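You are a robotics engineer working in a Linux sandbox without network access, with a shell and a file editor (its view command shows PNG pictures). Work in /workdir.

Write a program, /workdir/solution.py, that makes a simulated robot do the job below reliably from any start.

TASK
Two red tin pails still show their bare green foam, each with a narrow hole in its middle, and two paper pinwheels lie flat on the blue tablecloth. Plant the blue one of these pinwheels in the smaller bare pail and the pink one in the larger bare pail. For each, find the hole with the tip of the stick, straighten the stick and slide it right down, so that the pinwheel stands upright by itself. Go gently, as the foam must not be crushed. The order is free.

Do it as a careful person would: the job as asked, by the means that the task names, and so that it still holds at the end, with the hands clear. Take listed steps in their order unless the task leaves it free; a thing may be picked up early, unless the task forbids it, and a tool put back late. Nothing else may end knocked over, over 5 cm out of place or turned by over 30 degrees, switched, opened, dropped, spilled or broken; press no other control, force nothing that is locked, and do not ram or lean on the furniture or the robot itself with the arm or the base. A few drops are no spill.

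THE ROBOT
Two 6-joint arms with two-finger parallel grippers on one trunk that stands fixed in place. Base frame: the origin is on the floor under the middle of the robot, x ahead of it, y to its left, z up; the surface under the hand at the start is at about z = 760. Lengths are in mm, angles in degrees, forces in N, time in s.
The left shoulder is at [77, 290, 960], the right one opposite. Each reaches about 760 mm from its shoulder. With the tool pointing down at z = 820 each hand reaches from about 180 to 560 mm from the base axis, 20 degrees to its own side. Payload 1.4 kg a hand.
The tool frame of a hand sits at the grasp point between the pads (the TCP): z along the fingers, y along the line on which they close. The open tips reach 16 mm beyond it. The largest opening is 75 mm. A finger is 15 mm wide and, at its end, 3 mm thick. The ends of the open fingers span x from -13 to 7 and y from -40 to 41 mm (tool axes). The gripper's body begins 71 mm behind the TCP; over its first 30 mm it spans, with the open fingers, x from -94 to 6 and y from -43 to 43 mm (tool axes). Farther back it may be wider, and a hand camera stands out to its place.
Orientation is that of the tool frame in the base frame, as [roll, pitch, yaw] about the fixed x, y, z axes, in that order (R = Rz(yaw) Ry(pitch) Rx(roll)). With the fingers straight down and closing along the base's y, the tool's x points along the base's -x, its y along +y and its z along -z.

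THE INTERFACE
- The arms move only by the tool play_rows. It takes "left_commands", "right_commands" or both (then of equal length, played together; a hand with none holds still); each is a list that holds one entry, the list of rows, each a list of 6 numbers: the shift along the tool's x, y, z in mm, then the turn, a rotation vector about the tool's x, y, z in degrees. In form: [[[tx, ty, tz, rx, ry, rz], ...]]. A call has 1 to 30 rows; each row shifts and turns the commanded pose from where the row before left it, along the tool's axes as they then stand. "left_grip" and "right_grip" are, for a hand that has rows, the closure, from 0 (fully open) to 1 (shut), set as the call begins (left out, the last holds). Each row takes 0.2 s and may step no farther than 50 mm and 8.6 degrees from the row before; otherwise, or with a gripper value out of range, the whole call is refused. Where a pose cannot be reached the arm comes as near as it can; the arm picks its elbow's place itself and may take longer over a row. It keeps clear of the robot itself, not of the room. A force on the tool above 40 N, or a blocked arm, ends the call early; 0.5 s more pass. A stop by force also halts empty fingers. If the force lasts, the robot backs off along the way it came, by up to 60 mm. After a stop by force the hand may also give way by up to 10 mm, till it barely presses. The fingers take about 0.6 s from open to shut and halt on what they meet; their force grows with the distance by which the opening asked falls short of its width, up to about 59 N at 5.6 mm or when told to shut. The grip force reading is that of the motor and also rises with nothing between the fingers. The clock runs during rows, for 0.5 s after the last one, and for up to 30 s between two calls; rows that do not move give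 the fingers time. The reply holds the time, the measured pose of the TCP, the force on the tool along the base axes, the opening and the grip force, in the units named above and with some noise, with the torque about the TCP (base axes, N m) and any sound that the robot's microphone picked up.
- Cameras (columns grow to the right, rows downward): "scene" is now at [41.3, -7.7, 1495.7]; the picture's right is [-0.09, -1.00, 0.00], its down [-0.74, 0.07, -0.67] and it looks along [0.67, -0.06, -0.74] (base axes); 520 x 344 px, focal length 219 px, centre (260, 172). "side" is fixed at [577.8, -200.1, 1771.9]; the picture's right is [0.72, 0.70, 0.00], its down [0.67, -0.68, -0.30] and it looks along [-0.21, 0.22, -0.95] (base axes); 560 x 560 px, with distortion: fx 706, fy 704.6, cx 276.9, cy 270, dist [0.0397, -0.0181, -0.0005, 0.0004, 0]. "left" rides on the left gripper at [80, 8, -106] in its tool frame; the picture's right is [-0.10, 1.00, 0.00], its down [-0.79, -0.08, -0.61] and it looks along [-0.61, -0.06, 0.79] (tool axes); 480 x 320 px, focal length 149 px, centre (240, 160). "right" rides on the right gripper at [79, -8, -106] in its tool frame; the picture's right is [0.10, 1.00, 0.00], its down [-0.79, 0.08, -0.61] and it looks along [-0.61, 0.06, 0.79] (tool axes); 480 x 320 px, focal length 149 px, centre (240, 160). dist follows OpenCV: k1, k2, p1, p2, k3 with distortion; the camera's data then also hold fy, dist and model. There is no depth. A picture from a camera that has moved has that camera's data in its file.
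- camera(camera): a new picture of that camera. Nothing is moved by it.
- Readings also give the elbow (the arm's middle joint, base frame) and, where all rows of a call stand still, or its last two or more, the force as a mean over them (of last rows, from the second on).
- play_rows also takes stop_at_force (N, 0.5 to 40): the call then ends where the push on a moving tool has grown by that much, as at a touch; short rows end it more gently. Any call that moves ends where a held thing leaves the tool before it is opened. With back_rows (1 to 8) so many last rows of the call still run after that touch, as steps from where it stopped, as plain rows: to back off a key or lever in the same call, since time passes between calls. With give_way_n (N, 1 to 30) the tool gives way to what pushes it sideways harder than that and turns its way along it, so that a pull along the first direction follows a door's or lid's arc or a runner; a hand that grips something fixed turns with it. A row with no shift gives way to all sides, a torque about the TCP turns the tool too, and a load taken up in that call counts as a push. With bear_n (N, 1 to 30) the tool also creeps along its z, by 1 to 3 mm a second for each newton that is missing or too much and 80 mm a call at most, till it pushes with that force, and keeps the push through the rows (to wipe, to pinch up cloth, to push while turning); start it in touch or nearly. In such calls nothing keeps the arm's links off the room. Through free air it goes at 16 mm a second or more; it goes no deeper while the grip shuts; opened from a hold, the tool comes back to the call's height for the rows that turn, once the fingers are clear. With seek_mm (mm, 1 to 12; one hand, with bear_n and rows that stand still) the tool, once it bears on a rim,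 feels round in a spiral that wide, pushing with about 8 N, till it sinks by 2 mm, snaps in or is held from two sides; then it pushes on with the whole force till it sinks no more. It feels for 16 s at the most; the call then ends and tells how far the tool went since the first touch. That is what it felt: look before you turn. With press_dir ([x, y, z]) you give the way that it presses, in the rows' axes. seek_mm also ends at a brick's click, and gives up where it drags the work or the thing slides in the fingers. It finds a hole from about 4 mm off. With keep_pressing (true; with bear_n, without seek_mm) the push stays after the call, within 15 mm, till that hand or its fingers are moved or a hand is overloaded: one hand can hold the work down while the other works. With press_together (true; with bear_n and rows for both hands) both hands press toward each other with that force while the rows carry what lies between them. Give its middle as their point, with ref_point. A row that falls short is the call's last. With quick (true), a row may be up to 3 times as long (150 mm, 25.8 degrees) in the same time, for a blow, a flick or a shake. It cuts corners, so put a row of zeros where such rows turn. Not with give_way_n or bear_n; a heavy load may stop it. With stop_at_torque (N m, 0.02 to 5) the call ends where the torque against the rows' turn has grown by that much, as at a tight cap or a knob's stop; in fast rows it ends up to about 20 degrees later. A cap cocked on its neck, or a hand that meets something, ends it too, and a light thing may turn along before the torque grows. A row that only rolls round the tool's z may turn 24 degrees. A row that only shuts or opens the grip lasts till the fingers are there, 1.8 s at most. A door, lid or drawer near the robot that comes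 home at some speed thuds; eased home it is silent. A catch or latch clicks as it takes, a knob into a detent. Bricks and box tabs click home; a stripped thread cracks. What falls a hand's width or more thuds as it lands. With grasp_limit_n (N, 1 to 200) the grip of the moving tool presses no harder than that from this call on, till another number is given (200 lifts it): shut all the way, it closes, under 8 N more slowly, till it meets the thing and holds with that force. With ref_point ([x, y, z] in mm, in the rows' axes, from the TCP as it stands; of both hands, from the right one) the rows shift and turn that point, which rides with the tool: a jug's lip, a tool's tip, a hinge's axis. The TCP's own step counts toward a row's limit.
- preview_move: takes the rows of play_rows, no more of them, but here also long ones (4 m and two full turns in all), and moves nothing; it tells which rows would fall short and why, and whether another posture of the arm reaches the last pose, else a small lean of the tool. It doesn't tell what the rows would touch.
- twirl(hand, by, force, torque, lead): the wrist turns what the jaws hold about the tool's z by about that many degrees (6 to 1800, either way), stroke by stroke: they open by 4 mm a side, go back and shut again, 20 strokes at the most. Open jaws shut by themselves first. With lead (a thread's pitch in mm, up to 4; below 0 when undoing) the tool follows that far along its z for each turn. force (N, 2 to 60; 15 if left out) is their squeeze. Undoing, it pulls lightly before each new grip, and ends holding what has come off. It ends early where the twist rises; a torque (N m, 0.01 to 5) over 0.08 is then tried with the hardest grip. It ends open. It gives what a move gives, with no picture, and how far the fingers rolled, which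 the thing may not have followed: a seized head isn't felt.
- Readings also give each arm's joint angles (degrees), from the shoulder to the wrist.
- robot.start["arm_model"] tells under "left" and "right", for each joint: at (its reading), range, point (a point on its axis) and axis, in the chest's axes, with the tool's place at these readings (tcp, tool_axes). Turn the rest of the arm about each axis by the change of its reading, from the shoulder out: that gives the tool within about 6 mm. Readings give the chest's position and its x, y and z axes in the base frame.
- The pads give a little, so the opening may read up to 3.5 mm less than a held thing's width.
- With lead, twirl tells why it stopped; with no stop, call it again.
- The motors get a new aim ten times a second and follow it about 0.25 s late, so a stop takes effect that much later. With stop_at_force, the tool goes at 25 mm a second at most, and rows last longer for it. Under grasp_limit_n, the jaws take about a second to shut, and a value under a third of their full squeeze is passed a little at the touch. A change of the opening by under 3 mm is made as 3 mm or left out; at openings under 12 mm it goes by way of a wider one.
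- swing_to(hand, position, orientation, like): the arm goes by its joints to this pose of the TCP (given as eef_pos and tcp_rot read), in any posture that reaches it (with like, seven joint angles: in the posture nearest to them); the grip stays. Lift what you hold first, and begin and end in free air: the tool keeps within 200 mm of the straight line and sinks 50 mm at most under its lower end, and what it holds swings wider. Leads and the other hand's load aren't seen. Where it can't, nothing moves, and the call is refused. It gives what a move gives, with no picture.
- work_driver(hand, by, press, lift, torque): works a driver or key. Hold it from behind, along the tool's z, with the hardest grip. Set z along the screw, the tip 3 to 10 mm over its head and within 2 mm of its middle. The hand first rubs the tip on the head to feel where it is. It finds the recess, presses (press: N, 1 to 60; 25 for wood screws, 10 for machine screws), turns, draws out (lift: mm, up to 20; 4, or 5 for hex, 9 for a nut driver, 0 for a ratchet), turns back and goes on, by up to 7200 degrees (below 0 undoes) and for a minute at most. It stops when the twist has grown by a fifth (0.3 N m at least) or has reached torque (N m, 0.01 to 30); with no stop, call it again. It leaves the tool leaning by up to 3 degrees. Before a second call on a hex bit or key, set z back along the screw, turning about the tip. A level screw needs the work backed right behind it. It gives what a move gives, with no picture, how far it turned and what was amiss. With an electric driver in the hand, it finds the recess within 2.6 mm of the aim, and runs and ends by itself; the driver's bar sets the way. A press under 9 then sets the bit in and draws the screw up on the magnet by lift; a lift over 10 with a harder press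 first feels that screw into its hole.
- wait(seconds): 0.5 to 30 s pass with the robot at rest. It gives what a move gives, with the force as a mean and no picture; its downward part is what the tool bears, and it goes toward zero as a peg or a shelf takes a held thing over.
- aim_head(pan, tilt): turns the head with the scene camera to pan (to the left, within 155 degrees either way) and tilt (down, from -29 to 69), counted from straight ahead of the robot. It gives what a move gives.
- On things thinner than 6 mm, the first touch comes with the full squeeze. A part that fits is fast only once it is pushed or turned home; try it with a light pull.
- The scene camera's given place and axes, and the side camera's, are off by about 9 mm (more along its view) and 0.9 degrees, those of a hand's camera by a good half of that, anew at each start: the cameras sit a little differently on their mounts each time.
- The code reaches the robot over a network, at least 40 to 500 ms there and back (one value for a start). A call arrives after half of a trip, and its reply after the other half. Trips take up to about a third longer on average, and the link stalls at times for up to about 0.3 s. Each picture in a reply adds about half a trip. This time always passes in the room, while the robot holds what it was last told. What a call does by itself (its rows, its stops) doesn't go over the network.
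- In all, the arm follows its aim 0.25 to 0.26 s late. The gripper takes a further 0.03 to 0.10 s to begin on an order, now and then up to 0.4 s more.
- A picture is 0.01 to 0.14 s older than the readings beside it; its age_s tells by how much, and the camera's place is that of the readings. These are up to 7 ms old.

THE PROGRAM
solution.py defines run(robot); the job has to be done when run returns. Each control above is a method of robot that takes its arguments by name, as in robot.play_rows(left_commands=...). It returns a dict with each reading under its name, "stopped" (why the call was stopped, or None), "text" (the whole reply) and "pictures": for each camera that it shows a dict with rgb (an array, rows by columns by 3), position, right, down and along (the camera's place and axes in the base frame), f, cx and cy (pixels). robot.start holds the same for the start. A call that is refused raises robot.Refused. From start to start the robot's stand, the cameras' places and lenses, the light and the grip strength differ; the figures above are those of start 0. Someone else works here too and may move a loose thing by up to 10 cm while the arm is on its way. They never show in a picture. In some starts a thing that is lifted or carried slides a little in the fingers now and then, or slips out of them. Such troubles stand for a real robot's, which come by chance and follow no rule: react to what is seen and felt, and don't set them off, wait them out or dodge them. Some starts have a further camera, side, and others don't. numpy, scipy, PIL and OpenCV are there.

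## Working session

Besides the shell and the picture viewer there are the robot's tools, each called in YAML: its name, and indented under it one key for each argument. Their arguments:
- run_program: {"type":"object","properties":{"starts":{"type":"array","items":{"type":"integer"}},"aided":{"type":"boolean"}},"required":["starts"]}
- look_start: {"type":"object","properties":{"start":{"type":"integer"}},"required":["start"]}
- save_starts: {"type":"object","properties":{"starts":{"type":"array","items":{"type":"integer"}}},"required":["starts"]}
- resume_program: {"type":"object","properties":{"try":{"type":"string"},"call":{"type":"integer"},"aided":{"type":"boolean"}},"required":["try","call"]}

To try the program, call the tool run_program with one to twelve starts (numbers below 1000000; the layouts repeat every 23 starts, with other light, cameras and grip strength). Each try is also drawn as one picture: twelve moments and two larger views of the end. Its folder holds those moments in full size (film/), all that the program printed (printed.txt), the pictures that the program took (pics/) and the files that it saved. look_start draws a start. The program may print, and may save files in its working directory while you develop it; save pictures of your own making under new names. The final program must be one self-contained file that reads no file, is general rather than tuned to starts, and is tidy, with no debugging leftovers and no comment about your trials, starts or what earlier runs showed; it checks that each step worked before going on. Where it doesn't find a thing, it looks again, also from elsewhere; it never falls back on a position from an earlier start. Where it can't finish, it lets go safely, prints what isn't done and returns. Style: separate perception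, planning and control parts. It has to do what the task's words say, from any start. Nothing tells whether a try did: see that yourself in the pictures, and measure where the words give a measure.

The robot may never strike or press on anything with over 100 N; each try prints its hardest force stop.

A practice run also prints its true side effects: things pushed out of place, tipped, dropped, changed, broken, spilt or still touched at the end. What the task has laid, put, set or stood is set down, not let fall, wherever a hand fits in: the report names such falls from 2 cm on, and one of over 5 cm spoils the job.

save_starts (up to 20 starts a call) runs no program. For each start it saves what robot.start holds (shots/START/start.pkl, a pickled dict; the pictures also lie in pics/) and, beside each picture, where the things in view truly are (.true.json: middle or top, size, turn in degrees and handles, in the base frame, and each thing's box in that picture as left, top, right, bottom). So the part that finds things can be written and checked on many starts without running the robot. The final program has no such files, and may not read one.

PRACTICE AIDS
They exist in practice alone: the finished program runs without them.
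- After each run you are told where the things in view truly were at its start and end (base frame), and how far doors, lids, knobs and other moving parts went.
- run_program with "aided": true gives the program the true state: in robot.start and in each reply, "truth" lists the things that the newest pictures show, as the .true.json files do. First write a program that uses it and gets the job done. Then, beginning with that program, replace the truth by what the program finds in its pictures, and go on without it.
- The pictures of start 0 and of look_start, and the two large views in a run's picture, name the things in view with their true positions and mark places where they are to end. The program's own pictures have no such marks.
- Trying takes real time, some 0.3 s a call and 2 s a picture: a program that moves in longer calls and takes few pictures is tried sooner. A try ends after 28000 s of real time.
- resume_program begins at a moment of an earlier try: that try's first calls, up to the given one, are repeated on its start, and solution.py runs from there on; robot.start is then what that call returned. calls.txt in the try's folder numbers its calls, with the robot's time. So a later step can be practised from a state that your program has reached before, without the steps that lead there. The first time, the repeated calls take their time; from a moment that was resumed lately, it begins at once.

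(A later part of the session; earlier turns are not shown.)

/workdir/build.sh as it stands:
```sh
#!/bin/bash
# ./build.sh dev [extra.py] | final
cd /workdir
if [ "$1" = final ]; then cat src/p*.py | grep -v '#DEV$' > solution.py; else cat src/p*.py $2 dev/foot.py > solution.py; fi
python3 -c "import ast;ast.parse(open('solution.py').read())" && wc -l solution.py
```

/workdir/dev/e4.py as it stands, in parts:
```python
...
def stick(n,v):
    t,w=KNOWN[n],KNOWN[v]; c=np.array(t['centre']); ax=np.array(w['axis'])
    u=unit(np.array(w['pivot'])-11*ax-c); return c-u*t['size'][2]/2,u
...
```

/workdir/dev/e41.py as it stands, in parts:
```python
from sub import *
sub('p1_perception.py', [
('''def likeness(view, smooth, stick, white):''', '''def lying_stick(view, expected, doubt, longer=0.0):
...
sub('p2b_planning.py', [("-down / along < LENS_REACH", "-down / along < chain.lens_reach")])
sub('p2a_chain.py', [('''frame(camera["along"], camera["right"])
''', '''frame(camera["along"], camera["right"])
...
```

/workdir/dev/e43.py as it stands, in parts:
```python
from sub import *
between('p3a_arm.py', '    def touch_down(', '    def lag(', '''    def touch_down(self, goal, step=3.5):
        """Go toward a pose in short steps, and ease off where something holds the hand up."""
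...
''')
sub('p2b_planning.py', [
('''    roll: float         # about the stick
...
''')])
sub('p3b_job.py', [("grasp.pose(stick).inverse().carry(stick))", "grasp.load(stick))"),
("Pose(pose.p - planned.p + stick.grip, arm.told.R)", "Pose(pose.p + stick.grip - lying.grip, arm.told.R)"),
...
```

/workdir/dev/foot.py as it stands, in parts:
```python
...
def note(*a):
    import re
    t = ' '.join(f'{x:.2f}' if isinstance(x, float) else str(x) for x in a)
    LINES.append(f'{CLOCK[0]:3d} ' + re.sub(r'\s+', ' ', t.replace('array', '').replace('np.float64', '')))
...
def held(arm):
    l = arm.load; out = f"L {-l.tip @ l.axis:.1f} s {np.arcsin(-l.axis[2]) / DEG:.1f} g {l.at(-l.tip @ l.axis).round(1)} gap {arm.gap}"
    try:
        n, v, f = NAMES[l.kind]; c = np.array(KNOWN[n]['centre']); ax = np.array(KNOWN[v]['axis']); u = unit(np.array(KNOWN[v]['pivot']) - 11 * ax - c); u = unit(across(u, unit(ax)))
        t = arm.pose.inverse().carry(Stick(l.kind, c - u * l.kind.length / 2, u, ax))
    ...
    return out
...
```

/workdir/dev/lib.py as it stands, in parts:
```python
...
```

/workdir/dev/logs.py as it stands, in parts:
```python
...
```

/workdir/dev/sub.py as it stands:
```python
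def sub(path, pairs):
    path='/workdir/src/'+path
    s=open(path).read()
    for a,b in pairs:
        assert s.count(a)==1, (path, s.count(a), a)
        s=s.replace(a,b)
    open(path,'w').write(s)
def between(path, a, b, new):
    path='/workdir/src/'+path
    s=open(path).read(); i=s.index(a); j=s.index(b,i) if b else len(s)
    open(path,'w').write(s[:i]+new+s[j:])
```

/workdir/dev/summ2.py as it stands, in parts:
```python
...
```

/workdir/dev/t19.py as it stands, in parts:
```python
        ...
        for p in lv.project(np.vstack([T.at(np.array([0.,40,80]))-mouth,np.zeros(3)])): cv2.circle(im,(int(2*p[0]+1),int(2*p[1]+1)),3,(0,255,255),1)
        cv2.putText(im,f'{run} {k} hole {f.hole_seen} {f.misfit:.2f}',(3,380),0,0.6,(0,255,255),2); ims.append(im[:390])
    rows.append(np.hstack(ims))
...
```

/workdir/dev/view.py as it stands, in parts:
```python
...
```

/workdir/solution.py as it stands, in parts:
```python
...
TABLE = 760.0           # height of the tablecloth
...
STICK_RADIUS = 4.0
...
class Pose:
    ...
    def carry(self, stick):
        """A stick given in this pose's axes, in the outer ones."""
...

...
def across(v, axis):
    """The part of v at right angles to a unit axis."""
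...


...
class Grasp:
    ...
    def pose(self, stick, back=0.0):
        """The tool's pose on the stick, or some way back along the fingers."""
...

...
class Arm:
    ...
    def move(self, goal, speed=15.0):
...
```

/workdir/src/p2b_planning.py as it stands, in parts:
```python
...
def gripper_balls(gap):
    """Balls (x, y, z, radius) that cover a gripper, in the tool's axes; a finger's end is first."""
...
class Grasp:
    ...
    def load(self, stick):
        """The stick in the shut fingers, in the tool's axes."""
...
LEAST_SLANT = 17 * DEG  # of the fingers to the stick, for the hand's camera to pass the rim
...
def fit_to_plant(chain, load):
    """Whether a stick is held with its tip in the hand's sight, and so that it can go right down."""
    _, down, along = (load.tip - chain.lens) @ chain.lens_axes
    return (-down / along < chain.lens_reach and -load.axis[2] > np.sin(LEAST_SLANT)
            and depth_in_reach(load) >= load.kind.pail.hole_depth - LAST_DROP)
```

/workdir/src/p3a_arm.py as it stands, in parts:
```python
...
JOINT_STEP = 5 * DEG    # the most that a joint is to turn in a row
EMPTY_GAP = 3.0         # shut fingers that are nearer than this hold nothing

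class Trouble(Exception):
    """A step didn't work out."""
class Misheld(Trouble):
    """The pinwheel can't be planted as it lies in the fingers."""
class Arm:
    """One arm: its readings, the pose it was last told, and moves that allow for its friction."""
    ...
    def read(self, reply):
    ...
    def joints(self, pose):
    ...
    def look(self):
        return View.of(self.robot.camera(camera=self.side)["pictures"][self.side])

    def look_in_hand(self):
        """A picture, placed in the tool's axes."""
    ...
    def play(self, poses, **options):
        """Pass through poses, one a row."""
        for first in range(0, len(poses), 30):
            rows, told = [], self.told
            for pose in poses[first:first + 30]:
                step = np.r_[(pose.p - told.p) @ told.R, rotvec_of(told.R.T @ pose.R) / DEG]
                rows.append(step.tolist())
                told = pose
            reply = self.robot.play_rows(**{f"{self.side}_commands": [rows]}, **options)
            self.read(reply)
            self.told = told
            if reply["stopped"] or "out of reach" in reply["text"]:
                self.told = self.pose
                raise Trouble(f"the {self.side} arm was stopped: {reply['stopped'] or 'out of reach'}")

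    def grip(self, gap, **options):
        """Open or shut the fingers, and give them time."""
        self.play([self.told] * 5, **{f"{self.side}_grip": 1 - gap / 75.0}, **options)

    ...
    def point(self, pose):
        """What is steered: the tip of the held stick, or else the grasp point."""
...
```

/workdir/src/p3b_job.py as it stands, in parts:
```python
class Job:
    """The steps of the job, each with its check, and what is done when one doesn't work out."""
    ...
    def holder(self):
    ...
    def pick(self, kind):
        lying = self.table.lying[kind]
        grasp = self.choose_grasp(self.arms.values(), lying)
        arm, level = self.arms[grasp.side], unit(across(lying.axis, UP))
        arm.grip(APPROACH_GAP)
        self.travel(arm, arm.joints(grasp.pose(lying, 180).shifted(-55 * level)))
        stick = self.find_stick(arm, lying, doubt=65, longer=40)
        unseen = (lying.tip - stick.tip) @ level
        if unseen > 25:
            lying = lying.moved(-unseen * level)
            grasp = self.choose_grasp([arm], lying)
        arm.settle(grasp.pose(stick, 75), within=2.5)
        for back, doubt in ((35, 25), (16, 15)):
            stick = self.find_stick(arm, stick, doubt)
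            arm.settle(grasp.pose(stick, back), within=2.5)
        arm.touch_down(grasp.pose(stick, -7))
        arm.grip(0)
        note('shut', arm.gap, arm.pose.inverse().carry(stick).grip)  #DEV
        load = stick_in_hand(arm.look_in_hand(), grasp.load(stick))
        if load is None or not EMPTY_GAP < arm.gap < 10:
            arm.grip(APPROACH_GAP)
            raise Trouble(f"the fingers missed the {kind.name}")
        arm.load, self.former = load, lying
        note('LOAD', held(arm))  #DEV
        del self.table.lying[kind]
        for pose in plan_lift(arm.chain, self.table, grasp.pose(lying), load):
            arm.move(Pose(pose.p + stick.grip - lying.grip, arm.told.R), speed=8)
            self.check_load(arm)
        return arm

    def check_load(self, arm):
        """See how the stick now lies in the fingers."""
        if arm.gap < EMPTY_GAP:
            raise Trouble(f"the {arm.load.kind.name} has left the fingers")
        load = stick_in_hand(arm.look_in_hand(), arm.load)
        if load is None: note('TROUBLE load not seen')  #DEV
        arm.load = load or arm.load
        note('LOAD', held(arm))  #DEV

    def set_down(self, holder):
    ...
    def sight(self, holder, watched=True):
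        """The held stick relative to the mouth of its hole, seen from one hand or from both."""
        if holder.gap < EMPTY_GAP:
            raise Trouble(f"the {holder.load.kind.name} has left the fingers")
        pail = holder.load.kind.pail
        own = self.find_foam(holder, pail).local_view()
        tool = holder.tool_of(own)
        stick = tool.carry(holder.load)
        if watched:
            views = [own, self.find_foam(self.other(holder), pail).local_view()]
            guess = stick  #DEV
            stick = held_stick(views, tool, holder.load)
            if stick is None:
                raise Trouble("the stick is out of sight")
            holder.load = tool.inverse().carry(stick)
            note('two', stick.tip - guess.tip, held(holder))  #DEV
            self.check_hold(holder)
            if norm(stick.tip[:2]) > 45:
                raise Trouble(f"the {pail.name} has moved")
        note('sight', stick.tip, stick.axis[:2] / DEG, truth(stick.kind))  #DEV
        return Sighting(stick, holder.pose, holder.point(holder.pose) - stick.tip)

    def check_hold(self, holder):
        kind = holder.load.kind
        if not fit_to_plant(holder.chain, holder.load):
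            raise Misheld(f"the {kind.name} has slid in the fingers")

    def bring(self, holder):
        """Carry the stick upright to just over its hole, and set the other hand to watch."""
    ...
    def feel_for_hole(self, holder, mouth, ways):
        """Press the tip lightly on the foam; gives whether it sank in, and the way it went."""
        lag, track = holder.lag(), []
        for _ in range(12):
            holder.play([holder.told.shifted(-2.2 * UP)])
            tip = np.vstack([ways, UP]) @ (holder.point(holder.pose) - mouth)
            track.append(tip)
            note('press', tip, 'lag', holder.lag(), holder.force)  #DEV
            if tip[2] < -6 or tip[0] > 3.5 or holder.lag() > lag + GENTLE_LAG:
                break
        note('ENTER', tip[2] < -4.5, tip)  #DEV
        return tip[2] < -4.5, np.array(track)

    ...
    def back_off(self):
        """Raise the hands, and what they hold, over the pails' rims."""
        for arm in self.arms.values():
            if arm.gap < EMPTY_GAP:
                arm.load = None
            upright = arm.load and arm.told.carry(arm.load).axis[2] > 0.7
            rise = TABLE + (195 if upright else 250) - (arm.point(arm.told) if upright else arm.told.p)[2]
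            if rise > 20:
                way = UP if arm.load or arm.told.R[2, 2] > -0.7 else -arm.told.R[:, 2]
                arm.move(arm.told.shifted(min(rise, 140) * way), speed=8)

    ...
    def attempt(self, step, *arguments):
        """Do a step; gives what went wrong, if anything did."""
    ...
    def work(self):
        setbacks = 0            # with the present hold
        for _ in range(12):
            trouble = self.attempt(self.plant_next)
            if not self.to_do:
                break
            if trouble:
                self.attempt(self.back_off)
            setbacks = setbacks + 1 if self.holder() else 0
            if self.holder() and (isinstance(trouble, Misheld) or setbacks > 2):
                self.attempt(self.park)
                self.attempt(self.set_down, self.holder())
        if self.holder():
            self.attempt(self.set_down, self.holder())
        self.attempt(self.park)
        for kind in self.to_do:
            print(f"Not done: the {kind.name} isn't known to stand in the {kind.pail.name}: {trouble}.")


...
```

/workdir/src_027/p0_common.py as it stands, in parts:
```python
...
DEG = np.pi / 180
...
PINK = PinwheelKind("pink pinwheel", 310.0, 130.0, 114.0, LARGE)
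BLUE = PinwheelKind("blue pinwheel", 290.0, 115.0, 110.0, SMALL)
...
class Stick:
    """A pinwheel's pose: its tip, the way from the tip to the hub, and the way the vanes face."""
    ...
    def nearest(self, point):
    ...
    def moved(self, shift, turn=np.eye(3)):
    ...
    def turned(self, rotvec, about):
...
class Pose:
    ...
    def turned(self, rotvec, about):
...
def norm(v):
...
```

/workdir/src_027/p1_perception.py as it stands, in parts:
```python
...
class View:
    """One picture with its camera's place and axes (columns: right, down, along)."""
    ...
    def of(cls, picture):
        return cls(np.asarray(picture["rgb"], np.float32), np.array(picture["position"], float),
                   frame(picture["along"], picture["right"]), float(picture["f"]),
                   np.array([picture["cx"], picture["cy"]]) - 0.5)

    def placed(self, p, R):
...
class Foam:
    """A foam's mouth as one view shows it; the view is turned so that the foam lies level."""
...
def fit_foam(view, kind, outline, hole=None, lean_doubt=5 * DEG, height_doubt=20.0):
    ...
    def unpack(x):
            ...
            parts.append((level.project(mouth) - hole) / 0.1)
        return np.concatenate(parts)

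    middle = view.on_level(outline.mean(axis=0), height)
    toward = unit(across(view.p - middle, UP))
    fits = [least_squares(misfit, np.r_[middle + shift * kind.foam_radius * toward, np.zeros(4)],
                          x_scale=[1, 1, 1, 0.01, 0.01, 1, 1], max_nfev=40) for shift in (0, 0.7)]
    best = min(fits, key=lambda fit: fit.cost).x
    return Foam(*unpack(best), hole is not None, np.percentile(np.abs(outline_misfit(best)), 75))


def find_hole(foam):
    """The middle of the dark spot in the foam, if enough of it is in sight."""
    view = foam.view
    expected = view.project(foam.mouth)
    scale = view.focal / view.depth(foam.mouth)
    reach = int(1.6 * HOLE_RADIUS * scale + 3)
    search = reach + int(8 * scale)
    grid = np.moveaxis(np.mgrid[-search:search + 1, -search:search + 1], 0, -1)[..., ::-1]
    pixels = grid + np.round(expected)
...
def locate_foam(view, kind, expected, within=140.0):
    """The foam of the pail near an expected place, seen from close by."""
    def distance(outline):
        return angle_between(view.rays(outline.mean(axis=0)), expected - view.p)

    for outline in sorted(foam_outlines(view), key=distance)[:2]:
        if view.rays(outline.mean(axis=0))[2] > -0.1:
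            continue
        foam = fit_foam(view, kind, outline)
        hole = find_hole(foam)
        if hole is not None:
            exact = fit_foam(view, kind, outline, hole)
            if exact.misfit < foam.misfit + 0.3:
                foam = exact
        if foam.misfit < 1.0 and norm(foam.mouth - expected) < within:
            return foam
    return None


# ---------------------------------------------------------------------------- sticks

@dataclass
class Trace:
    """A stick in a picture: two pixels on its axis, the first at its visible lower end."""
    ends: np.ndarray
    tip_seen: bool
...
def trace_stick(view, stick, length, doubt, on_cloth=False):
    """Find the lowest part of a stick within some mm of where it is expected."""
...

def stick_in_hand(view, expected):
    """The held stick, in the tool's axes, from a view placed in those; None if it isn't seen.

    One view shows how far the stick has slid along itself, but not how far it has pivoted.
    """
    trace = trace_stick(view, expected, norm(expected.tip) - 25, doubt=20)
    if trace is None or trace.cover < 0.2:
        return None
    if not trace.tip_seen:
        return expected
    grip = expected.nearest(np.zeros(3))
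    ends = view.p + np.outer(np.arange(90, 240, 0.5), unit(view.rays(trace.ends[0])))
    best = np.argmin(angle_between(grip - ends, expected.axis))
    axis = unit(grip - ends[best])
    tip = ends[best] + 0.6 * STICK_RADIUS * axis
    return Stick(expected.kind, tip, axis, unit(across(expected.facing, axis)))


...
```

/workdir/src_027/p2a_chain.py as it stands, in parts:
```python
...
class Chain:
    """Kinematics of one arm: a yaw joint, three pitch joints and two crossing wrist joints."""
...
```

```bash
cd /workdir && cat > dev/x33.py <<'E'

CASE = [None]
def drop(arm):
    CASE[0] = 'done'; note('TROUBLE artificial drop')
    arm.grip(20); arm.grip(0)
    raise Trouble('left the fingers')
_i = Job.__init__
def _init0(self, robot):
    _i(self, robot)
    key = int(abs(robot.start['left_eef_pos'][0]) * 10)
    import os, re
    CASE[0] = CASES.get(int(re.findall(r'start(\d+)', os.getcwd())[-1]) if 'start' in os.getcwd() else -1)
    note('TROUBLE case', CASE[0], os.getcwd())
Job.__init__ = _init0
_f = Arm.follow
def _follow(self, route, speed=20.0):
    if self.load and CASE[0] == 'lift': drop(self)
    if self.load and CASE[0] == 'carry':
        _f(self, [(self.joints(self.told) + route[0]) / 2]); drop(self)
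    _f(self, route, speed)
    if self.load and CASE[0] == 'stage': drop(self)
Arm.follow = _follow
_h = Job.find_hole
def _find(self, holder):
    if CASE[0] == 'over': drop(holder)
    return _h(self, holder)
Job.find_hole = _find
_s = Job.survey
def _survey(self):
    _s(self)
    if CASE[0] == 'wheel':
        self.table.lying = {k: s.moved(np.array([-70.0, 70 * np.sign(s.tip[1]), 0])) for k, s in self.table.lying.items()}
    if CASE[0] == 'pail':
        self.table.mouths = {k: m + [60, -80 * np.sign(m[1]), 0] for k, m in self.table.mouths.items()}
    if CASE[0] in ('wheel', 'pail'): CASE[0] = 'done'
Job.survey = _survey
CASES = {0: 'lift', 2: 'carry', 3: 'stage', 5: 'over', 6: 'wheel', 9: 'pail'}
E
./build.sh dev dev/x33.py; ls runs/030_start77777 | head -20; grep -n "keys\|start" dev/summ2.py | head
```

```text
1648 solution.py
calls.txt
film
film.png
log.pkl
notes.txt
pics
printed.txt
solution.py
```

```bash
cd /workdir && python3 - <<'E'
import pickle,re
s=open('dev/x33.py').read()
cases={0: 'lift', 2: 'carry', 3: 'stage', 5: 'over', 6: 'wheel', 9: 'pail'}
P={c:pickle.load(open(f'shots/{k}/start.pkl','rb'))['pictures']['scene']['position'] for k,c in cases.items()}
s=re.sub(r"    key = .*?note\('TROUBLE case', CASE\[0\], os.getcwd\(\)\)\n","    CASE[0] = min(CASES, key=lambda c: norm(np.array(CASES[c]) - robot.start['pictures']['scene']['position'])); note('TROUBLE case', CASE[0])\n",s,flags=re.S)
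s=s[:s.index('CASES = {0')]+'CASES = '+repr({c:[float(x) for x in p] for c,p in P.items()})+'\n'
open('dev/x33.py','w').write(s); print(P)
E
./build.sh dev dev/x33.py
```

```text
{'lift': array([  41.3,   -7.7, 1495.7]), 'carry': array([  26.4,   11.1, 1478.7]), 'stage': array([  28.5,  -16.1, 1481.7]), 'over': array([  27.4,   -7.4, 1479.2]), 'wheel': array([  23.2,    8.4, 1475.4]), 'pail': array([  25.9,   10.8, 1478.2])}
1645 solution.py
```

run_program:
  starts: [0,2,3,5,6,9]
  aided: true

```text
start 0: the program ran to its end; ended at 385 s after 221 calls; force stops 0; side effects: none; picture: runs/031_start0/film.png
truly, at the start (base frame, mm): small blue pinwheel middle [382.0, -240.0, 793.0], turned 5.0 degrees; small right foam hole top [550.0, -175.0, 785.0], turned -90.0 degrees; medium pink pinwheel middle [435.0, 251.0, 797.0], turned -172.0 degrees; floral foam block middle [530.0, 90.0, 818.0], turned -88.0 degrees; medium tin pail middle [530.0, 90.0, 831.0], turned -90.0 degrees; right small pinwheel vanes middle [393.0, -372.0, 790.0], turned to 7.3 degrees (shut 0.0, open 360.0); floral foam block middle [550.0, -175.0, 810.0], turned -90.0 degrees; small tin pail middle [550.0, -175.0, 823.0], turned -90.0 degrees; left medium pail handle middle [578.0, 90.0, 828.0], turned to -0.0 degrees (shut 0.0, open 276.0); left medium pinwheel vanes middle [415.0, 392.0, 793.0], turned to 9.2 degrees (shut 0.0, open 360.0); right small pail handle middle [591.0, -175.0, 827.0], turned to -0.0 degrees (shut 0.0, open 266.0)
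truly, at the end (base frame, mm): small blue pinwheel middle [550.0, -176.0, 930.0], turned 137.0 degrees; small right foam hole top [548.0, -177.0, 785.0], turned -88.0 degrees; medium pink pinwheel middle [530.0, 90.0, 940.0], turned 40.0 degrees; right small pinwheel vanes middle [570.0, -156.0, 1059.0], turned to 13.3 degrees (shut 0.0, open 360.0); side plate middle [430.0, -740.0, 770.0], turned -90.0 degrees; side plate middle [430.0, 740.0, 770.0], turned -90.0 degrees; floral foam block middle [548.0, -177.0, 810.0], turned -88.0 degrees; small tin pail middle [550.0, -175.0, 823.0], turned -90.0 degrees
truly, parts that move: right small pinwheel vanes turns from 0 (shut) to 360 (open) degrees: 7.3 at the start, 6.5 to 13.3 on the way, 13.3 at the end; left medium pail handle turns from 0 (shut) to 276 (open) degrees: -0 at the start, -0 to -0 on the way, -0 at the end; left medium pinwheel vanes turns from 0 (shut) to 360 (open) degrees: 9.2 at the start, 6.2 to 23.2 on the way, 6.2 at the end; right small pail handle turns from 0 (shut) to 266 (open) degrees: -0 at the start, -0 to -0 on the way, -0 at the end

start 2: the program ran to its end; ended at 326 s after 229 calls; force stops 0; side effects: none; picture: runs/031_start2/film.png
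truly, at the start (base frame, mm): small blue pinwheel middle [432.0, -240.0, 793.0], turned 5.0 degrees; medium pink pinwheel middle [485.0, 251.0, 797.0], turned -172.0 degrees; right small pinwheel vanes middle [443.0, -372.0, 790.0], turned to 7.3 degrees (shut 0.0, open 360.0); floral foam block middle [580.0, 90.0, 818.0], turned -88.0 degrees; medium tin pail middle [580.0, 90.0, 831.0], turned -90.0 degrees; left medium pinwheel vanes middle [465.0, 392.0, 793.0], turned to 9.2 degrees (shut 0.0, open 360.0); left medium pail handle middle [628.0, 90.0, 828.0], turned to -0.0 degrees (shut 0.0, open 276.0); side plate middle [480.0, -740.0, 770.0], turned -90.0 degrees
truly, at the end (base frame, mm): small blue pinwheel middle [602.0, -176.0, 930.0], turned 139.0 degrees; medium pink pinwheel middle [582.0, 90.0, 940.0], turned 43.0 degrees
truly, parts that move: right small pinwheel vanes turns from 0 (shut) to 360 (open) degrees: 7.3 at the start, 7.3 to 10.3 on the way, 10.3 at the end; left medium pinwheel vanes turns from 0 (shut) to 360 (open) degrees: 9.2 at the start, 7.9 to 24.5 on the way, 19.6 at the end; left medium pail handle turns from 0 (shut) to 276 (open) degrees: -0 at the start, -0 to -0 on the way, -0 at the end; right small pail handle turns from 0 (shut) to 266 (open) degrees: -0 at the start, -0 to -0 on the way, -0 at the end

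start 3: the program ran to its end; ended at 506 s after 312 calls; force stops 0; side effects: none; picture: runs/031_start3/film.png
truly, at the start (base frame, mm): small blue pinwheel middle [382.0, -240.0, 793.0], turned 5.0 degrees; medium pink pinwheel middle [435.0, 251.0, 797.0], turned -172.0 degrees; floral foam block middle [530.0, 90.0, 818.0], turned -88.0 degrees; medium tin pail middle [530.0, 90.0, 831.0], turned -90.0 degrees; floral foam block middle [550.0, -175.0, 810.0], turned -90.0 degrees; small tin pail middle [550.0, -175.0, 823.0], turned -90.0 degrees; right small pinwheel vanes middle [393.0, -372.0, 790.0], turned to 7.3 degrees (shut 0.0, open 360.0); left medium pail handle middle [578.0, 90.0, 828.0], turned to -0.0 degrees (shut 0.0, open 276.0); right small pail handle middle [591.0, -175.0, 827.0], turned to -0.0 degrees (shut 0.0, open 266.0); left medium pinwheel vanes middle [415.0, 392.0, 793.0], turned to 9.2 degrees (shut 0.0, open 360.0)
truly, at the end (base frame, mm): small blue pinwheel middle [554.0, -176.0, 930.0], turned 145.0 degrees; small right foam hole top [553.0, -177.0, 785.0], turned -88.0 degrees; medium pink pinwheel middle [516.0, 225.0, 922.0], turned 3.0 degrees; right small pinwheel vanes middle [570.0, -153.0, 1059.0], turned to 6.9 degrees (shut 0.0, open 360.0); floral foam block middle [553.0, -177.0, 810.0], turned -88.0 degrees; small tin pail middle [550.0, -175.0, 823.0], turned -90.0 degrees; side plate middle [430.0, -740.0, 770.0], turned -90.0 degrees
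truly, parts that move: right small pinwheel vanes turns from 0 (shut) to 360 (open) degrees: 7.3 at the start, 6.8 to 7.3 on the way, 6.9 at the end; left medium pail handle turns from 0 (shut) to 276 (open) degrees: -0 at the start, -0 to -0 on the way, -0 at the end; right small pail handle turns from 0 (shut) to 266 (open) degrees: -0 at the start, -0 to -0 on the way, -0 at the end; left medium pinwheel vanes turns from 0 (shut) to 360 (open) degrees: 9.2 at the start, -32.4 to 9.2 on the way, -13.2 at the end
Not done: the pink pinwheel isn't known to stand in the larger pail: the pink pinwheel isn't where it was.

start 5: the program ran to its end; ended at 562 s after 305 calls; force stops 0; side effects: none; picture: runs/031_start5/film.png
truly, at the start (base frame, mm): small blue pinwheel middle [432.0, -240.0, 793.0], turned 5.0 degrees; medium pink pinwheel middle [485.0, 251.0, 797.0], turned -172.0 degrees; right small pinwheel vanes middle [443.0, -372.0, 790.0], turned to 7.3 degrees (shut 0.0, open 360.0); floral foam block middle [580.0, 90.0, 818.0], turned -88.0 degrees; medium tin pail middle [580.0, 90.0, 831.0], turned -90.0 degrees; left medium pinwheel vanes middle [465.0, 392.0, 793.0], turned to 9.2 degrees (shut 0.0, open 360.0); left medium pail handle middle [628.0, 90.0, 828.0], turned to -0.0 degrees (shut 0.0, open 276.0); side plate middle [480.0, -740.0, 770.0], turned -90.0 degrees
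truly, at the end (base frame, mm): small blue pinwheel middle [604.0, -173.0, 930.0], turned 128.0 degrees; medium pink pinwheel middle [705.0, 72.0, 797.0], turned 43.0 degrees; side plate middle [480.0, -740.0, 770.0], turned -90.0 degrees
truly, parts that move: right small pinwheel vanes turns from 0 (shut) to 360 (open) degrees: 7.3 at the start, 7.3 to 18.7 on the way, 18.7 at the end; left medium pinwheel vanes turns from 0 (shut) to 360 (open) degrees: 9.2 at the start, -86.4 to 10.5 on the way, -72.4 at the end; left medium pail handle turns from 0 (shut) to 276 (open) degrees: -0 at the start, -0 to -0 on the way, -0 at the end; right small pail handle turns from 0 (shut) to 266 (open) degrees: -0 at the start, -0 to -0 on the way, -0 at the end
Not done: the pink pinwheel isn't known to stand in the larger pail: the pink pinwheel isn't where it was.

start 6: the program ran to its end; ended at 410 s after 239 calls; force stops 0; side effects: none; picture: runs/031_start6/film.png
truly, at the start (base frame, mm): small blue pinwheel middle [382.0, -240.0, 793.0], turned 5.0 degrees; medium pink pinwheel middle [435.0, 251.0, 797.0], turned -172.0 degrees; medium left foam hole top [530.0, 90.0, 785.0], turned -88.0 degrees; right small pinwheel vanes middle [393.0, -372.0, 790.0], turned to 7.3 degrees (shut 0.0, open 360.0); floral foam block middle [530.0, 90.0, 818.0], turned -88.0 degrees; medium tin pail middle [530.0, 90.0, 831.0], turned -90.0 degrees; left medium pail handle middle [578.0, 90.0, 828.0], turned to -0.0 degrees (shut 0.0, open 276.0); left medium pinwheel vanes middle [415.0, 392.0, 793.0], turned to 9.2 degrees (shut 0.0, open 360.0); side plate middle [430.0, -740.0, 770.0], turned -90.0 degrees; floral foam block middle [550.0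, -175.0, 810.0], turned -90.0 degrees
truly, at the end (base frame, mm): small blue pinwheel middle [550.0, -174.0, 930.0], turned 134.0 degrees; medium pink pinwheel middle [532.0, 91.0, 940.0], turned 36.0 degrees; medium left foam hole top [531.0, 92.0, 785.0], turned -90.0 degrees; right small pinwheel vanes middle [570.0, -154.0, 1059.0], turned to 18.1 degrees (shut 0.0, open 360.0); side plate middle [430.0, -740.0, 770.0], turned -90.0 degrees; side plate middle [430.0, 740.0, 770.0], turned -90.0 degrees; floral foam block middle [550.0, -175.0, 810.0], turned -91.0 degrees; small tin pail middle [550.0, -175.0, 823.0], turned -90.0 degrees
truly, parts that move: right small pinwheel vanes turns from 0 (shut) to 360 (open) degrees: 7.3 at the start, 7.3 to 18.2 on the way, 18.1 at the end; left medium pail handle turns from 0 (shut) to 276 (open) degrees: -0 at the start, -0 to -0 on the way, -0 at the end; left medium pinwheel vanes turns from 0 (shut) to 360 (open) degrees: 9.2 at the start, 9.2 to 12.1 on the way, 11.1 at the end; right small pail handle turns from 0 (shut) to 266 (open) degrees: -0 at the start, -0 to -0 on the way, -0 at the end

start 9: the program ran to its end; ended at 545 s after 319 calls; force stops 0; side effects: none; picture: runs/031_start9/film.png
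truly, at the start (base frame, mm): small blue pinwheel middle [382.0, -240.0, 793.0], turned 5.0 degrees; medium pink pinwheel middle [435.0, 251.0, 797.0], turned -172.0 degrees; medium left foam hole top [530.0, 90.0, 785.0], turned -88.0 degrees; floral foam block middle [530.0, 90.0, 818.0], turned -88.0 degrees; right small pinwheel vanes middle [393.0, -372.0, 790.0], turned to 7.3 degrees (shut 0.0, open 360.0); medium tin pail middle [530.0, 90.0, 831.0], turned -90.0 degrees; floral foam block middle [550.0, -175.0, 810.0], turned -90.0 degrees; small tin pail middle [550.0, -175.0, 823.0], turned -90.0 degrees; right small pail handle middle [591.0, -175.0, 827.0], turned to -0.0 degrees (shut 0.0, open 266.0); left medium pail handle middle [578.0, 90.0, 828.0], turned to -0.0 degrees (shut 0.0, open 276.0); left medium pinwheel vanes middle [415.0, 392.0, 793.0], turned to 9.2 degrees (shut 0.0, open 360.0)
truly, at the end (base frame, mm): small blue pinwheel middle [550.0, -175.0, 930.0], turned 113.0 degrees; medium pink pinwheel middle [532.0, 90.0, 940.0], turned 49.0 degrees; medium left foam hole top [531.0, 91.0, 785.0], turned -88.0 degrees; right small pinwheel vanes middle [576.0, -163.0, 1059.0], turned to 17.6 degrees (shut 0.0, open 360.0); side plate middle [430.0, -740.0, 770.0], turned -90.0 degrees; side plate middle [430.0, 740.0, 770.0], turned -90.0 degrees; floral foam block middle [548.0, -176.0, 810.0], turned -89.0 degrees; small tin pail middle [550.0, -175.0, 823.0], turned -90.0 degrees
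truly, parts that move: right small pinwheel vanes turns from 0 (shut) to 360 (open) degrees: 7.3 at the start, 7.3 to 27.7 on the way, 17.6 at the end; right small pail handle turns from 0 (shut) to 266 (open) degrees: -0 at the start, -0 to -0 on the way, -0 at the end; left medium pail handle turns from 0 (shut) to 276 (open) degrees: -0 at the start, -0 to -0 on the way, -0 at the end; left medium pinwheel vanes turns from 0 (shut) to 360 (open) degrees: 9.2 at the start, 6.9 to 9.2 on the way, 7 at the end
```

```bash
cd /workdir && for s in 3 5 6 9; do echo "== $s"; grep -E "TROUBLE|shut|DONE" runs/031_start$s/notes.txt | cut -c1-60 | sed 's/TROUBLE//' | paste -sd';' ; done; ls runs/031_start3/film | tail -4; cd dev; python3 view.py m.png 0.7 2 $(ls ../runs/031_start3/film/*.png | tail -1) $(ls ../runs/031_start5/film/*.png | tail -1)
```

```text
== 3
  0  case stage; 25 shut 6.20 [-0.47 -3.92 5.73]; 32  artificial drop; 34  left the fingers; 68 shut 5.90 [-0.27 3.44 4.47];139 DONE blue pinwheel True T [ 0.2 -0.2 -70. ] [0.3 0.5] m[;157  the pink pinwheel isn't where it was;174  the pink pinwheel isn't where it was;191  the pink pinwheel isn't where it was;208  the pink pinwheel isn't where it was;225  the pink pinwheel isn't where it was;242  the pink pinwheel isn't where it was;259  the pink pinwheel isn't where it was;276  the pink pinwheel isn't where it was;293  the pink pinwheel isn't where it was;310  the pink pinwheel isn't where it was
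== 5
  0  case over; 27 shut 6.70 [-1.06 -4.86 6.75]; 46  artificial drop; 48  left the fingers; 49  the right arm was stopped: out of reach; 74 shut 6.30 [-0.62 3.33 -7.49];215 DONE blue pinwheel True T [ -0.1 -1. -70. ] [0.4 0.4] m[;224  the pink pinwheel isn't where it was;233  the pink pinwheel isn't where it was;244  the pink pinwheel isn't where it was;245  the left arm was stopped: out of reach;253  the pink pinwheel isn't where it was;264  the pink pinwheel isn't where it was;265  the left arm was stopped: out of reach;273  the pink pinwheel isn't where it was;282  the pink pinwheel isn't where it was;283  the left arm was stopped: out of reach;287  there is no room to take the pink pinwheel;293  the pink pinwheel isn't where it was;302  the pink pinwheel isn't where it was;303  the left arm was stopped: out of reach
== 6
  0  case wheel;  7  the pink pinwheel has moved; 27 shut 5.50 [-0.86 3.28 -5.04];102 DONE blue pinwheel True T [ -0.8 -0.2 -70. ] [0.3 0.5] m;130 shut 5.90 [-0.74 -5.86 4.05];236 DONE pink pinwheel True T [ 1.4 -0.7 -87. ] [-0.1 -0.1] 
== 9
  0  case pail; 11  the pink pinwheel isn't where it was; 31 shut 5.50 [-1.01 4.47 -6.89]; 53  the stick is out of sight; 72  the stick is out of sight; 95  the stick is out of sight;150 shut 6.00 [ 0.05 -3.84 7.55];223 DONE pink pinwheel True T [ -0.5 -0.3 -87. ] [ 0.5 -0.2];247 shut 5.70 [-0.33 2.37 -6.84];316 DONE blue pinwheel True T [ -0.6 -0.4 -70. ] [1. 0.5] m[
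08_452s.png
09_460s.png
10_487s.png
11_506s.png
```

View /workdir/dev/m.png

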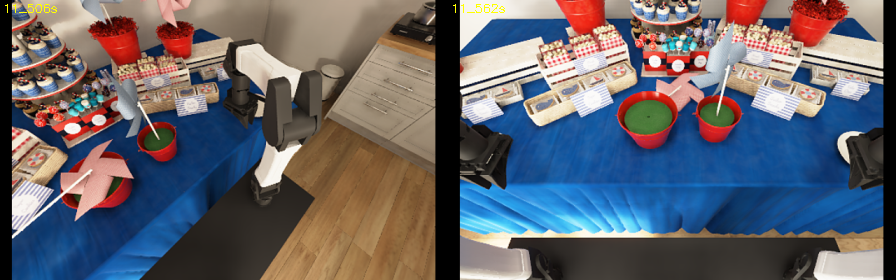

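```bash
cd /workdir && python3 dev/summ2.py 031 | cut -c1-330; awk '$1>=31 && $1<=53' runs/031_start9/notes.txt | grep -v steer | cut -c1-170; cd dev; python3 t19.py 031_start9:53; python3 -c "
import cv2; i=cv2.imread('m.png'); cv2.imwrite('m.png',cv2.resize(i,None,fx=.75,fy=.75))"
```

```text
031_start0 <0 None>None case lift> <31 L114>None artificial drop> <33 L114>None left fingers> [L104>103/29 n1 l6 70/69] blue [L114>106/27 n1 l6 87/87] pink
031_start2 <0 None>None case carry> <34 L112>None artificial drop> <36 L112>None left fingers> [L103>98/27 n1 l6 70/70] blue [L114>104/28 n1 l4 87/86] pink
031_start3 <0 None>None case stage> <32 L108>None artificial drop> <34 L108>None left fingers> [L106>104/27 n1 l6 70/69] blue <157 L106>104/27 pink isn't where it was> <174 L106>104/27 pink isn't where it was> <191 L106>104/27 pink isn't where it was> <208 L106>104/27 pink isn't where it was> <225 L106>104/27 pink isn't where it
031_start5 <0 None>None case over> <46 L112>None artificial drop> <48 L112>None left fingers> <49 L112>None right arm was stopped: out of reach> [L108>102/28 n3 l6 70/71] blue <224 L108>102/28 pink isn't where it was> <233 L108>102/28 pink isn't where it was> <244 L108>102/28 pink isn't where it was> <245 L108>102/28 left arm wa
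031_start6 <0 None>None case wheel> <7 None>None pink has moved> [L104>100/27 n1 l6 70/70] blue [L108>104/28 n2 l6 87/86] pink
031_start9 <0 None>None case pail> <11 None>None pink isn't where it was> <53 L107>None stick is out of sight> <72 L107>None stick is out of sight> <95 L107>None stick is out of sight> [L114>108/27 n1 l6 87/86] pink [L109>110/28 n1 l6 70/72] blue
 31 shut 5.50 [-1.01 4.47 -6.89]
 32 LOAD L 107.2 s 29.0 g [-0. -0. 0.] gap 5.5 | TL 111.3 s 29.4 g [ 4.3 -6.8 -8.7]
 34 LOAD L 107.2 s 29.0 g [-0. -0. 0.] gap 5.5 | TL 112.0 s 29.3 g [ 4.3 -7.3 -8.8]
 36 LOAD L 107.2 s 29.0 g [-0. -0. 0.] gap 6.1 | TL 116.6 s 6.1 g [-0.2 -5.5 -4.2]
 39 LOAD L 107.2 s 29.0 g [-0. -0. 0.] gap 6.1 | TL 103.7 s 5.8 g [ 1.1 0.8 -9.3]
 40 foam [-2.92 10.95 0. ] 50.00 [-14.82 5.67 98.28 40.19 38.02 -44.28]
 44 sight [ -76.36 -122.75 81.31] [-4.99 3.88] T [-106.9 -163.2 97.7] [ 9.8 22.2] m[ 550. -175. 855.] 0
 49 sight [-20.63 -37.11 42.66] [ 0.27 -2.69] T [-65. -81.2 65. ] [14.2 17.8] m[ 550. -175. 855.] 0
 53 TROUBLE the stick is out of sight
```

View /workdir/dev/m.png

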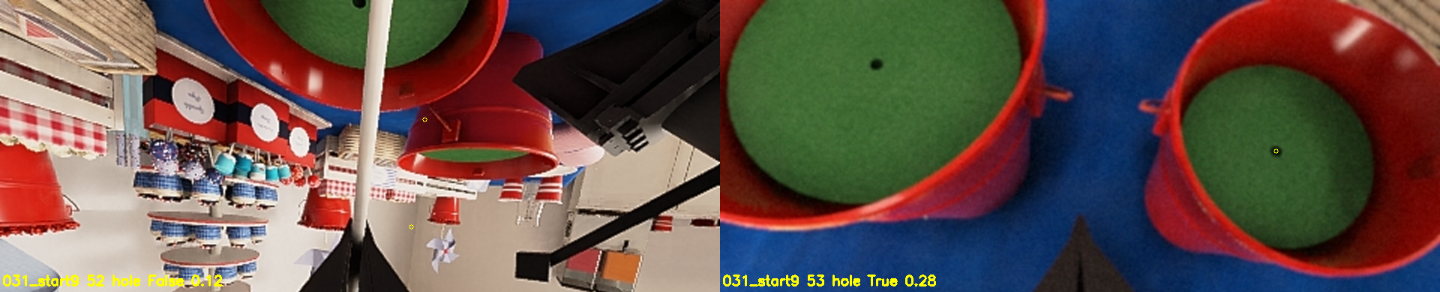

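```bash
cd /workdir/dev && cat > t28.py <<'E'
from logs import *
import re
rows=[]
for d in sorted(sum((glob.glob('../runs/'+r) for r in sys.argv[1:]),[])):
    L=pickle.load(open(d+'/log.pkl','rb')); prev=''; lines=open(d+'/notes.txt').read().split('\n')
    for i,l in enumerate(lines):
        if ' LOAD ' in l and 'TL' in l:
            n=int(l.split()[0]); num=[float(x) for x in re.findall(r'-?\d+\.\d*',l)]
            side=L[n][1]['camera']; ch=Chain(L[0][2],side); v=View.of(L[n][2]['pictures'][side]).placed(ch.lens,ch.lens_axes)
            kind=PINK if side=='left' else BLUE; s=num[1]*DEG
            ax=np.array([-np.cos(s),0,-np.sin(s)]); e=Stick(kind,np.array(num[2:5])-num[0]*ax,ax,np.array([0,0,1.]))
            t=trace_stick(v,e,norm(e.tip)-25,doubt=20)
            stage=' foam ' in lines[i+1]
            rows.append((d[8:],n,stage,num[1],num[7],-1 if t is None else t.tip_seen,0 if t is None else round(t.cover,2), None if t is None else t.ends[0][1].round(1)))
for stage in (False,True):
  for a,b in ((-30,10),(10,17),(17,22),(22,26),(26,50)):
    g=[r for r in rows if a<=r[4]<b and r[2]==stage]; print('stage',stage,'true slant',a,b,'n',len(g),'none',sum(r[5]==-1 for r in g),'unseen',sum(r[5]==0 for r in g))
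print([r for r in rows if r[4]>=22 and r[5]!=1][:8])
print([r for r in rows if r[4]<17 and r[5]==1][:8])
E
python3 t28.py '025_*' '026_*' '027_*' '031_*'
```

```text
stage False true slant -30 10 n 1 none 0 unseen 1
stage False true slant 10 17 n 2 none 0 unseen 2
stage False true slant 17 22 n 3 none 0 unseen 0
stage False true slant 22 26 n 6 none 0 unseen 2
stage False true slant 26 50 n 138 none 0 unseen 0
stage True true slant -30 10 n 4 none 0 unseen 4
stage True true slant 10 17 n 4 none 0 unseen 3
stage True true slant 17 22 n 6 none 0 unseen 0
stage True true slant 22 26 n 14 none 0 unseen 2
stage True true slant 26 50 n 56 none 0 unseen 0
[('027_start1019', 34, False, 28.9, 22.3, False, np.float64(1.1), np.float64(1.6)), ('027_start1019', 36, False, 28.9, 22.3, False, np.float64(1.1), np.float64(1.4)), ('027_start1019', 39, True, 28.9, 24.0, False, np.float64(1.09), np.float64(1.5)), ('027_start1019', 42, True, 28.9, 24.1, False, np.float64(1.1), np.float64(1.6))]
[('027_start5011', 34, True, 29.0, 14.7, True, np.float64(0.97), np.float64(7.1))]
```

```bash
cd /workdir/dev && python3 - <<'E'
from sub import *
sub('p1_perception.py',[('''    One view shows how far the stick has slid along itself, but not how far it has pivoted.
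    """''','''    One view shows how far the stick has slid along itself.  That it has pivoted under the weight
    of its vanes shows only once the tip has swung out of the picture.
    """'''),
('''    if not trace.tip_seen:
        return expected
    grip = expected.nearest(np.zeros(3))
''','''    grip = expected.nearest(np.zeros(3))
    if not trace.tip_seen:
        return expected.turned([0, max(0, slant_of(expected) - SAGGED_SLANT), 0], grip)
'''),
('''def stick_in_hand(''','''def slant_of(load):
    """By how much the fingers lean toward the tip of the stick that they hold."""
    return np.arcsin(-load.axis[2])


def stick_in_hand('''),
('''# ---------------------------------------------------------------------------- sticks

''','''# ---------------------------------------------------------------------------- sticks

SAGGED_SLANT = 8 * DEG  # taken for a held stick whose tip is out of the hand's picture


''')])
sub('p2b_planning.py',[('''-load.axis[2] > np.sin(LEAST_SLANT)''','''slant_of(load) > LEAST_SLANT''')])
sub('p3b_job.py',[('''        if load is None or not EMPTY_GAP < arm.gap < 10:
''','''        if not (load and EMPTY_GAP < arm.gap < 10 and fit_to_plant(arm.chain, load)):
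'''),
('''        if arm.gap < EMPTY_GAP:
            raise Trouble(f"the {arm.load.kind.name} has left the fingers")
        load = stick_in_hand(arm.look_in_hand(), arm.load)
        if load is None: note('TROUBLE load not seen')  #DEV
        arm.load = load or arm.load
        note('LOAD', held(arm))  #DEV
''','''        arm.load = stick_in_hand(arm.look_in_hand(), arm.load) or arm.load
        note('LOAD', held(arm))  #DEV
        self.check_hold(arm)

    def check_hold(self, arm):
        if arm.gap < EMPTY_GAP:
            raise Trouble(f"the {arm.load.kind.name} has left the fingers")
        if not fit_to_plant(arm.chain, arm.load):
            raise Misheld(f"the {arm.load.kind.name} has slid in the fingers")
'''),
('''    def check_hold(self, holder):
        kind = holder.load.kind
        if not fit_to_plant(holder.chain, holder.load):
            raise Misheld(f"the {kind.name} has slid in the fingers")

''',''),
('''        if holder.gap < EMPTY_GAP:
            raise Trouble(f"the {holder.load.kind.name} has left the fingers")
        pail = holder.load.kind.pail
''','''        self.check_hold(holder)
        pail = holder.load.kind.pail
'''),
('''            if stick is None:
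                raise Trouble("the stick is out of sight")
''','''            if stick is None:
                self.check_load(holder)
                raise Trouble("the stick is out of sight")
'''),
('''        for _ in range(12):
            trouble = self.attempt(self.plant_next)''','''        for _ in range(ROUNDS):
            trouble = self.attempt(self.plant_next)'''),
])
sub('p3a_arm.py',[('''EMPTY_GAP = 3.0 ''','''ROUNDS = 16             # of looking and going on with the job, before it is given up
EMPTY_GAP = 3.0 ''')])
E
cd .. && ./build.sh dev && grep -n "Misheld\|check_hold" src/p3b_job.py
```

```text
1619 solution.py
112:        self.check_hold(arm)
114:    def check_hold(self, arm):
118:            raise Misheld(f"the {arm.load.kind.name} has slid in the fingers")
144:        self.check_hold(holder)
158:            self.check_hold(holder)
168:            self.check_hold(holder)
171:                raise Misheld(f"there is no room at the {pail.name}")
235:            raise Misheld(f"the {kind.name} doesn't go right down")
297:            if self.holder() and (isinstance(trouble, Misheld) or setbacks > 2):
```

```bash
cd /workdir/dev && python3 - <<'E'
from sub import *
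sub('p3b_job.py',[('''            arm.move(Pose(pose.p + stick.grip - lying.grip, arm.told.R), speed=8)
            self.check_load(arm)
''','''            arm.move(Pose(pose.p + stick.grip - lying.grip, arm.told.R), speed=8)
        self.check_load(arm)
''')])
E
cd .. && ./build.sh final && awk 'length>100 {print FILENAME": "FNR": "$0}' solution.py; python3 -m pyflakes solution.py 2>&1 | head; python3 - <<'E'
import ast,re
s=open('/workdir/solution.py').read(); t=ast.parse(s)
names=[n.name for n in ast.walk(t) if isinstance(n,(ast.FunctionDef,ast.ClassDef))]+[x.id for n in t.body if isinstance(n,ast.Assign) for x in n.targets]+[a.asname or a.name for n in t.body if isinstance(n,(ast.Import,ast.ImportFrom)) for a in n.names]
print([n for n in names if len(re.findall(r'\b'+n+r'\b',s))<2])
print(re.findall(r'.*\b(?:note|held|truth|traceback)\(.*',s), re.findall(r'hole_seen.*',s))
E
```

```text
1535 solution.py
solution.py: 455:         for slope in np.arange(-1, 1.001, 1 / len(self.rows)) * min(0.35 * self.rows[-1], 2 * reach):
solution.py: 524:     """A lying stick seen from close by, or None; its tip may be some way beyond the expected one."""
solution.py: 633:             tip = point + axis * ((end - point) @ axis + STICK_RADIUS * abs(ray @ axis) / norm(level))
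solution.py: 698:         """Joint angles for rows of tool poses, and the room left to a joint's limit or full stretch."""
solution.py: 752:     return np.vstack([gripper_balls(gap), [5, y, -120, 13], [45, y, -120, 12], [x + 4, y, z - 6, 18]])
solution.py: 976:     """The way a pressed tip slides as the joints give, outward and along the fingers; and across."""
solution.py: 1053:         cost = 0.5 * max(0, 60 - clear) + 1.5 * max(0, 25 - room.min() / DEG) + 0.05 * abs(yaw) / DEG
solution.py: 1083:     """Whether a stick is held with its tip in the hand's sight, and so that it can go right down."""
solution.py: 1158:                 raise Trouble(f"the {self.side} arm was stopped: {reply['stopped'] or 'out of reach'}")
solution.py: 1486:             rise = TABLE + (195 if upright else 250) - (arm.point(arm.told) if upright else arm.told.p)[2]
solution.py: 1531:             print(f"Not done: the {kind.name} isn't known to stand in the {kind.pail.name}: {trouble}.")
python3.13: No module named pyflakes
['run']
[] ['hole_seen: bool']
```

```bash
cd /workdir/dev && python3 - <<'E'
from sub import *
sub('p1_perception.py',[
('''        for slope in np.arange(-1, 1.001, 1 / len(self.rows)) * min(0.35 * self.rows[-1], 2 * reach):
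''','''        steepest = min(0.35 * self.rows[-1], 2 * reach)
        for slope in np.arange(-1, 1.001, 1 / len(self.rows)) * steepest:
'''),
('''"""A lying stick seen from close by, or None; its tip may be some way beyond the expected one."""''','''"""A lying stick seen from close by, or None; it may be some mm longer than expected."""'''),
('''            tip = point + axis * ((end - point) @ axis + STICK_RADIUS * abs(ray @ axis) / norm(level))
''','''            overhang = STICK_RADIUS * abs(ray @ axis) / norm(level)
            tip = point + axis * ((end - point) @ axis + overhang)
'''),
('''    hole_seen: bool
''',''),
('''Foam(*unpack(best), hole is not None, np.percentile''','''Foam(*unpack(best), np.percentile'''),
('''def find_hole(foam):''','''def hole_in(foam):'''),
('''        hole = find_hole(foam)''','''        hole = hole_in(foam)'''),
])
sub('p2a_chain.py',[('''"""Joint angles for rows of tool poses, and the room left to a joint's limit or full stretch."""''','''"""Joint angles for rows of tool poses, and the room left to a limit or full stretch."""''')])
s=open('/workdir/src/p2a_chain.py').read().rstrip('\n')+'\n\n\n'; open('/workdir/src/p2a_chain.py','w').write(s)
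s=open('/workdir/src/p2b_planning.py').read().lstrip('\n'); open('/workdir/src/p2b_planning.py','w').write(s)
sub('p2b_planning.py',[
('''    return np.vstack([gripper_balls(gap), [5, y, -120, 13], [45, y, -120, 12], [x + 4, y, z - 6, 18]])
''','''    stalk = [[5, y, -120, 13], [45, y, -120, 12]]
    return np.vstack([gripper_balls(gap), stalk, [x + 4, y, z - 6, 18]])
'''),
('''"""The way a pressed tip slides as the joints give, outward and along the fingers; and across."""''','''"""The way a pressed tip slides (outward and along the fingers), and the way across that."""'''),
('''        cost = 0.5 * max(0, 60 - clear) + 1.5 * max(0, 25 - room.min() / DEG) + 0.05 * abs(yaw) / DEG
        cost += 0.3 * max(0, abs(q[-2, 4] / DEG - 90) - 35)
''','''        cost = 0.5 * max(0, 60 - clear) + 1.5 * max(0, 25 - room.min() / DEG)
        cost += 0.05 * abs(yaw) / DEG + 0.3 * max(0, abs(q[-2, 4] / DEG - 90) - 35)
'''),
('''"""Whether a stick is held with its tip in the hand's sight, and so that it can go right down."""''','''"""Whether a stick is held with its tip in the hand's sight, and can go right down."""'''),
])
sub('p3a_arm.py',[
('''            if reply["stopped"] or "out of reach" in reply["text"]:
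                self.told = self.pose
                raise Trouble(f"the {self.side} arm was stopped: {reply['stopped'] or 'out of reach'}")
''','''            if reply["stopped"] or "out of reach" in reply["text"]:
                self.told = self.pose
                why = reply["stopped"] or "out of reach"
                raise Trouble(f"the {self.side} arm was stopped: {why}")
'''),
('''    def grip(self, gap, **options):''','''    def grip(self, gap):'''),
('''1 - gap / 75.0}, **options)''','''1 - gap / 75.0})'''),
])
sub('p3b_job.py',[
('''            upright = arm.load and arm.told.carry(arm.load).axis[2] > 0.7
            rise = TABLE + (195 if upright else 250) - (arm.point(arm.told) if upright else arm.told.p)[2]
''','''            if arm.load and arm.told.carry(arm.load).axis[2] > 0.7:
                rise = TABLE + 195 - arm.point(arm.told)[2]
            else:
                rise = TABLE + 250 - arm.told.p[2]
'''),
('''        if self.holder():
            self.attempt(self.set_down, self.holder())
        self.attempt(self.park)
        for kind in self.to_do:
            print(f"Not done: the {kind.name} isn't known to stand in the {kind.pail.name}: {trouble}.")
''','''        self.finish(trouble)

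    def finish(self, trouble):
        """Lay down what is still held, take the hands away and tell what isn't done."""
        for _ in range(2):
            self.attempt(self.park)
            if self.holder() and self.attempt(self.set_down, self.holder()):
                self.attempt(self.back_off)
        self.attempt(self.park)
        for kind in self.to_do:
            print(f"Not done: the {kind.name} isn't seen to stand in the {kind.pail.name}.")
        if self.to_do:
            print(f"The last trouble was that {trouble}.")
'''),
])
E
sed -i "s/ hole {f.hole_seen}//" t19.py; cd .. && ./build.sh final && awk 'length>100 {print FNR": "$0}' solution.py; awk 'BEGIN{b=0} /^$/{b++; next} {if(b>2) print "blank x" b " before " NR; if(b<2 && ($0 ~ /^(def|class|@dataclass)/) && prev !~ /^(@|#)/) print "few before " NR; b=0; prev=$0}' solution.py; ./build.sh dev
```

```text
1547 solution.py
1631 solution.py
```

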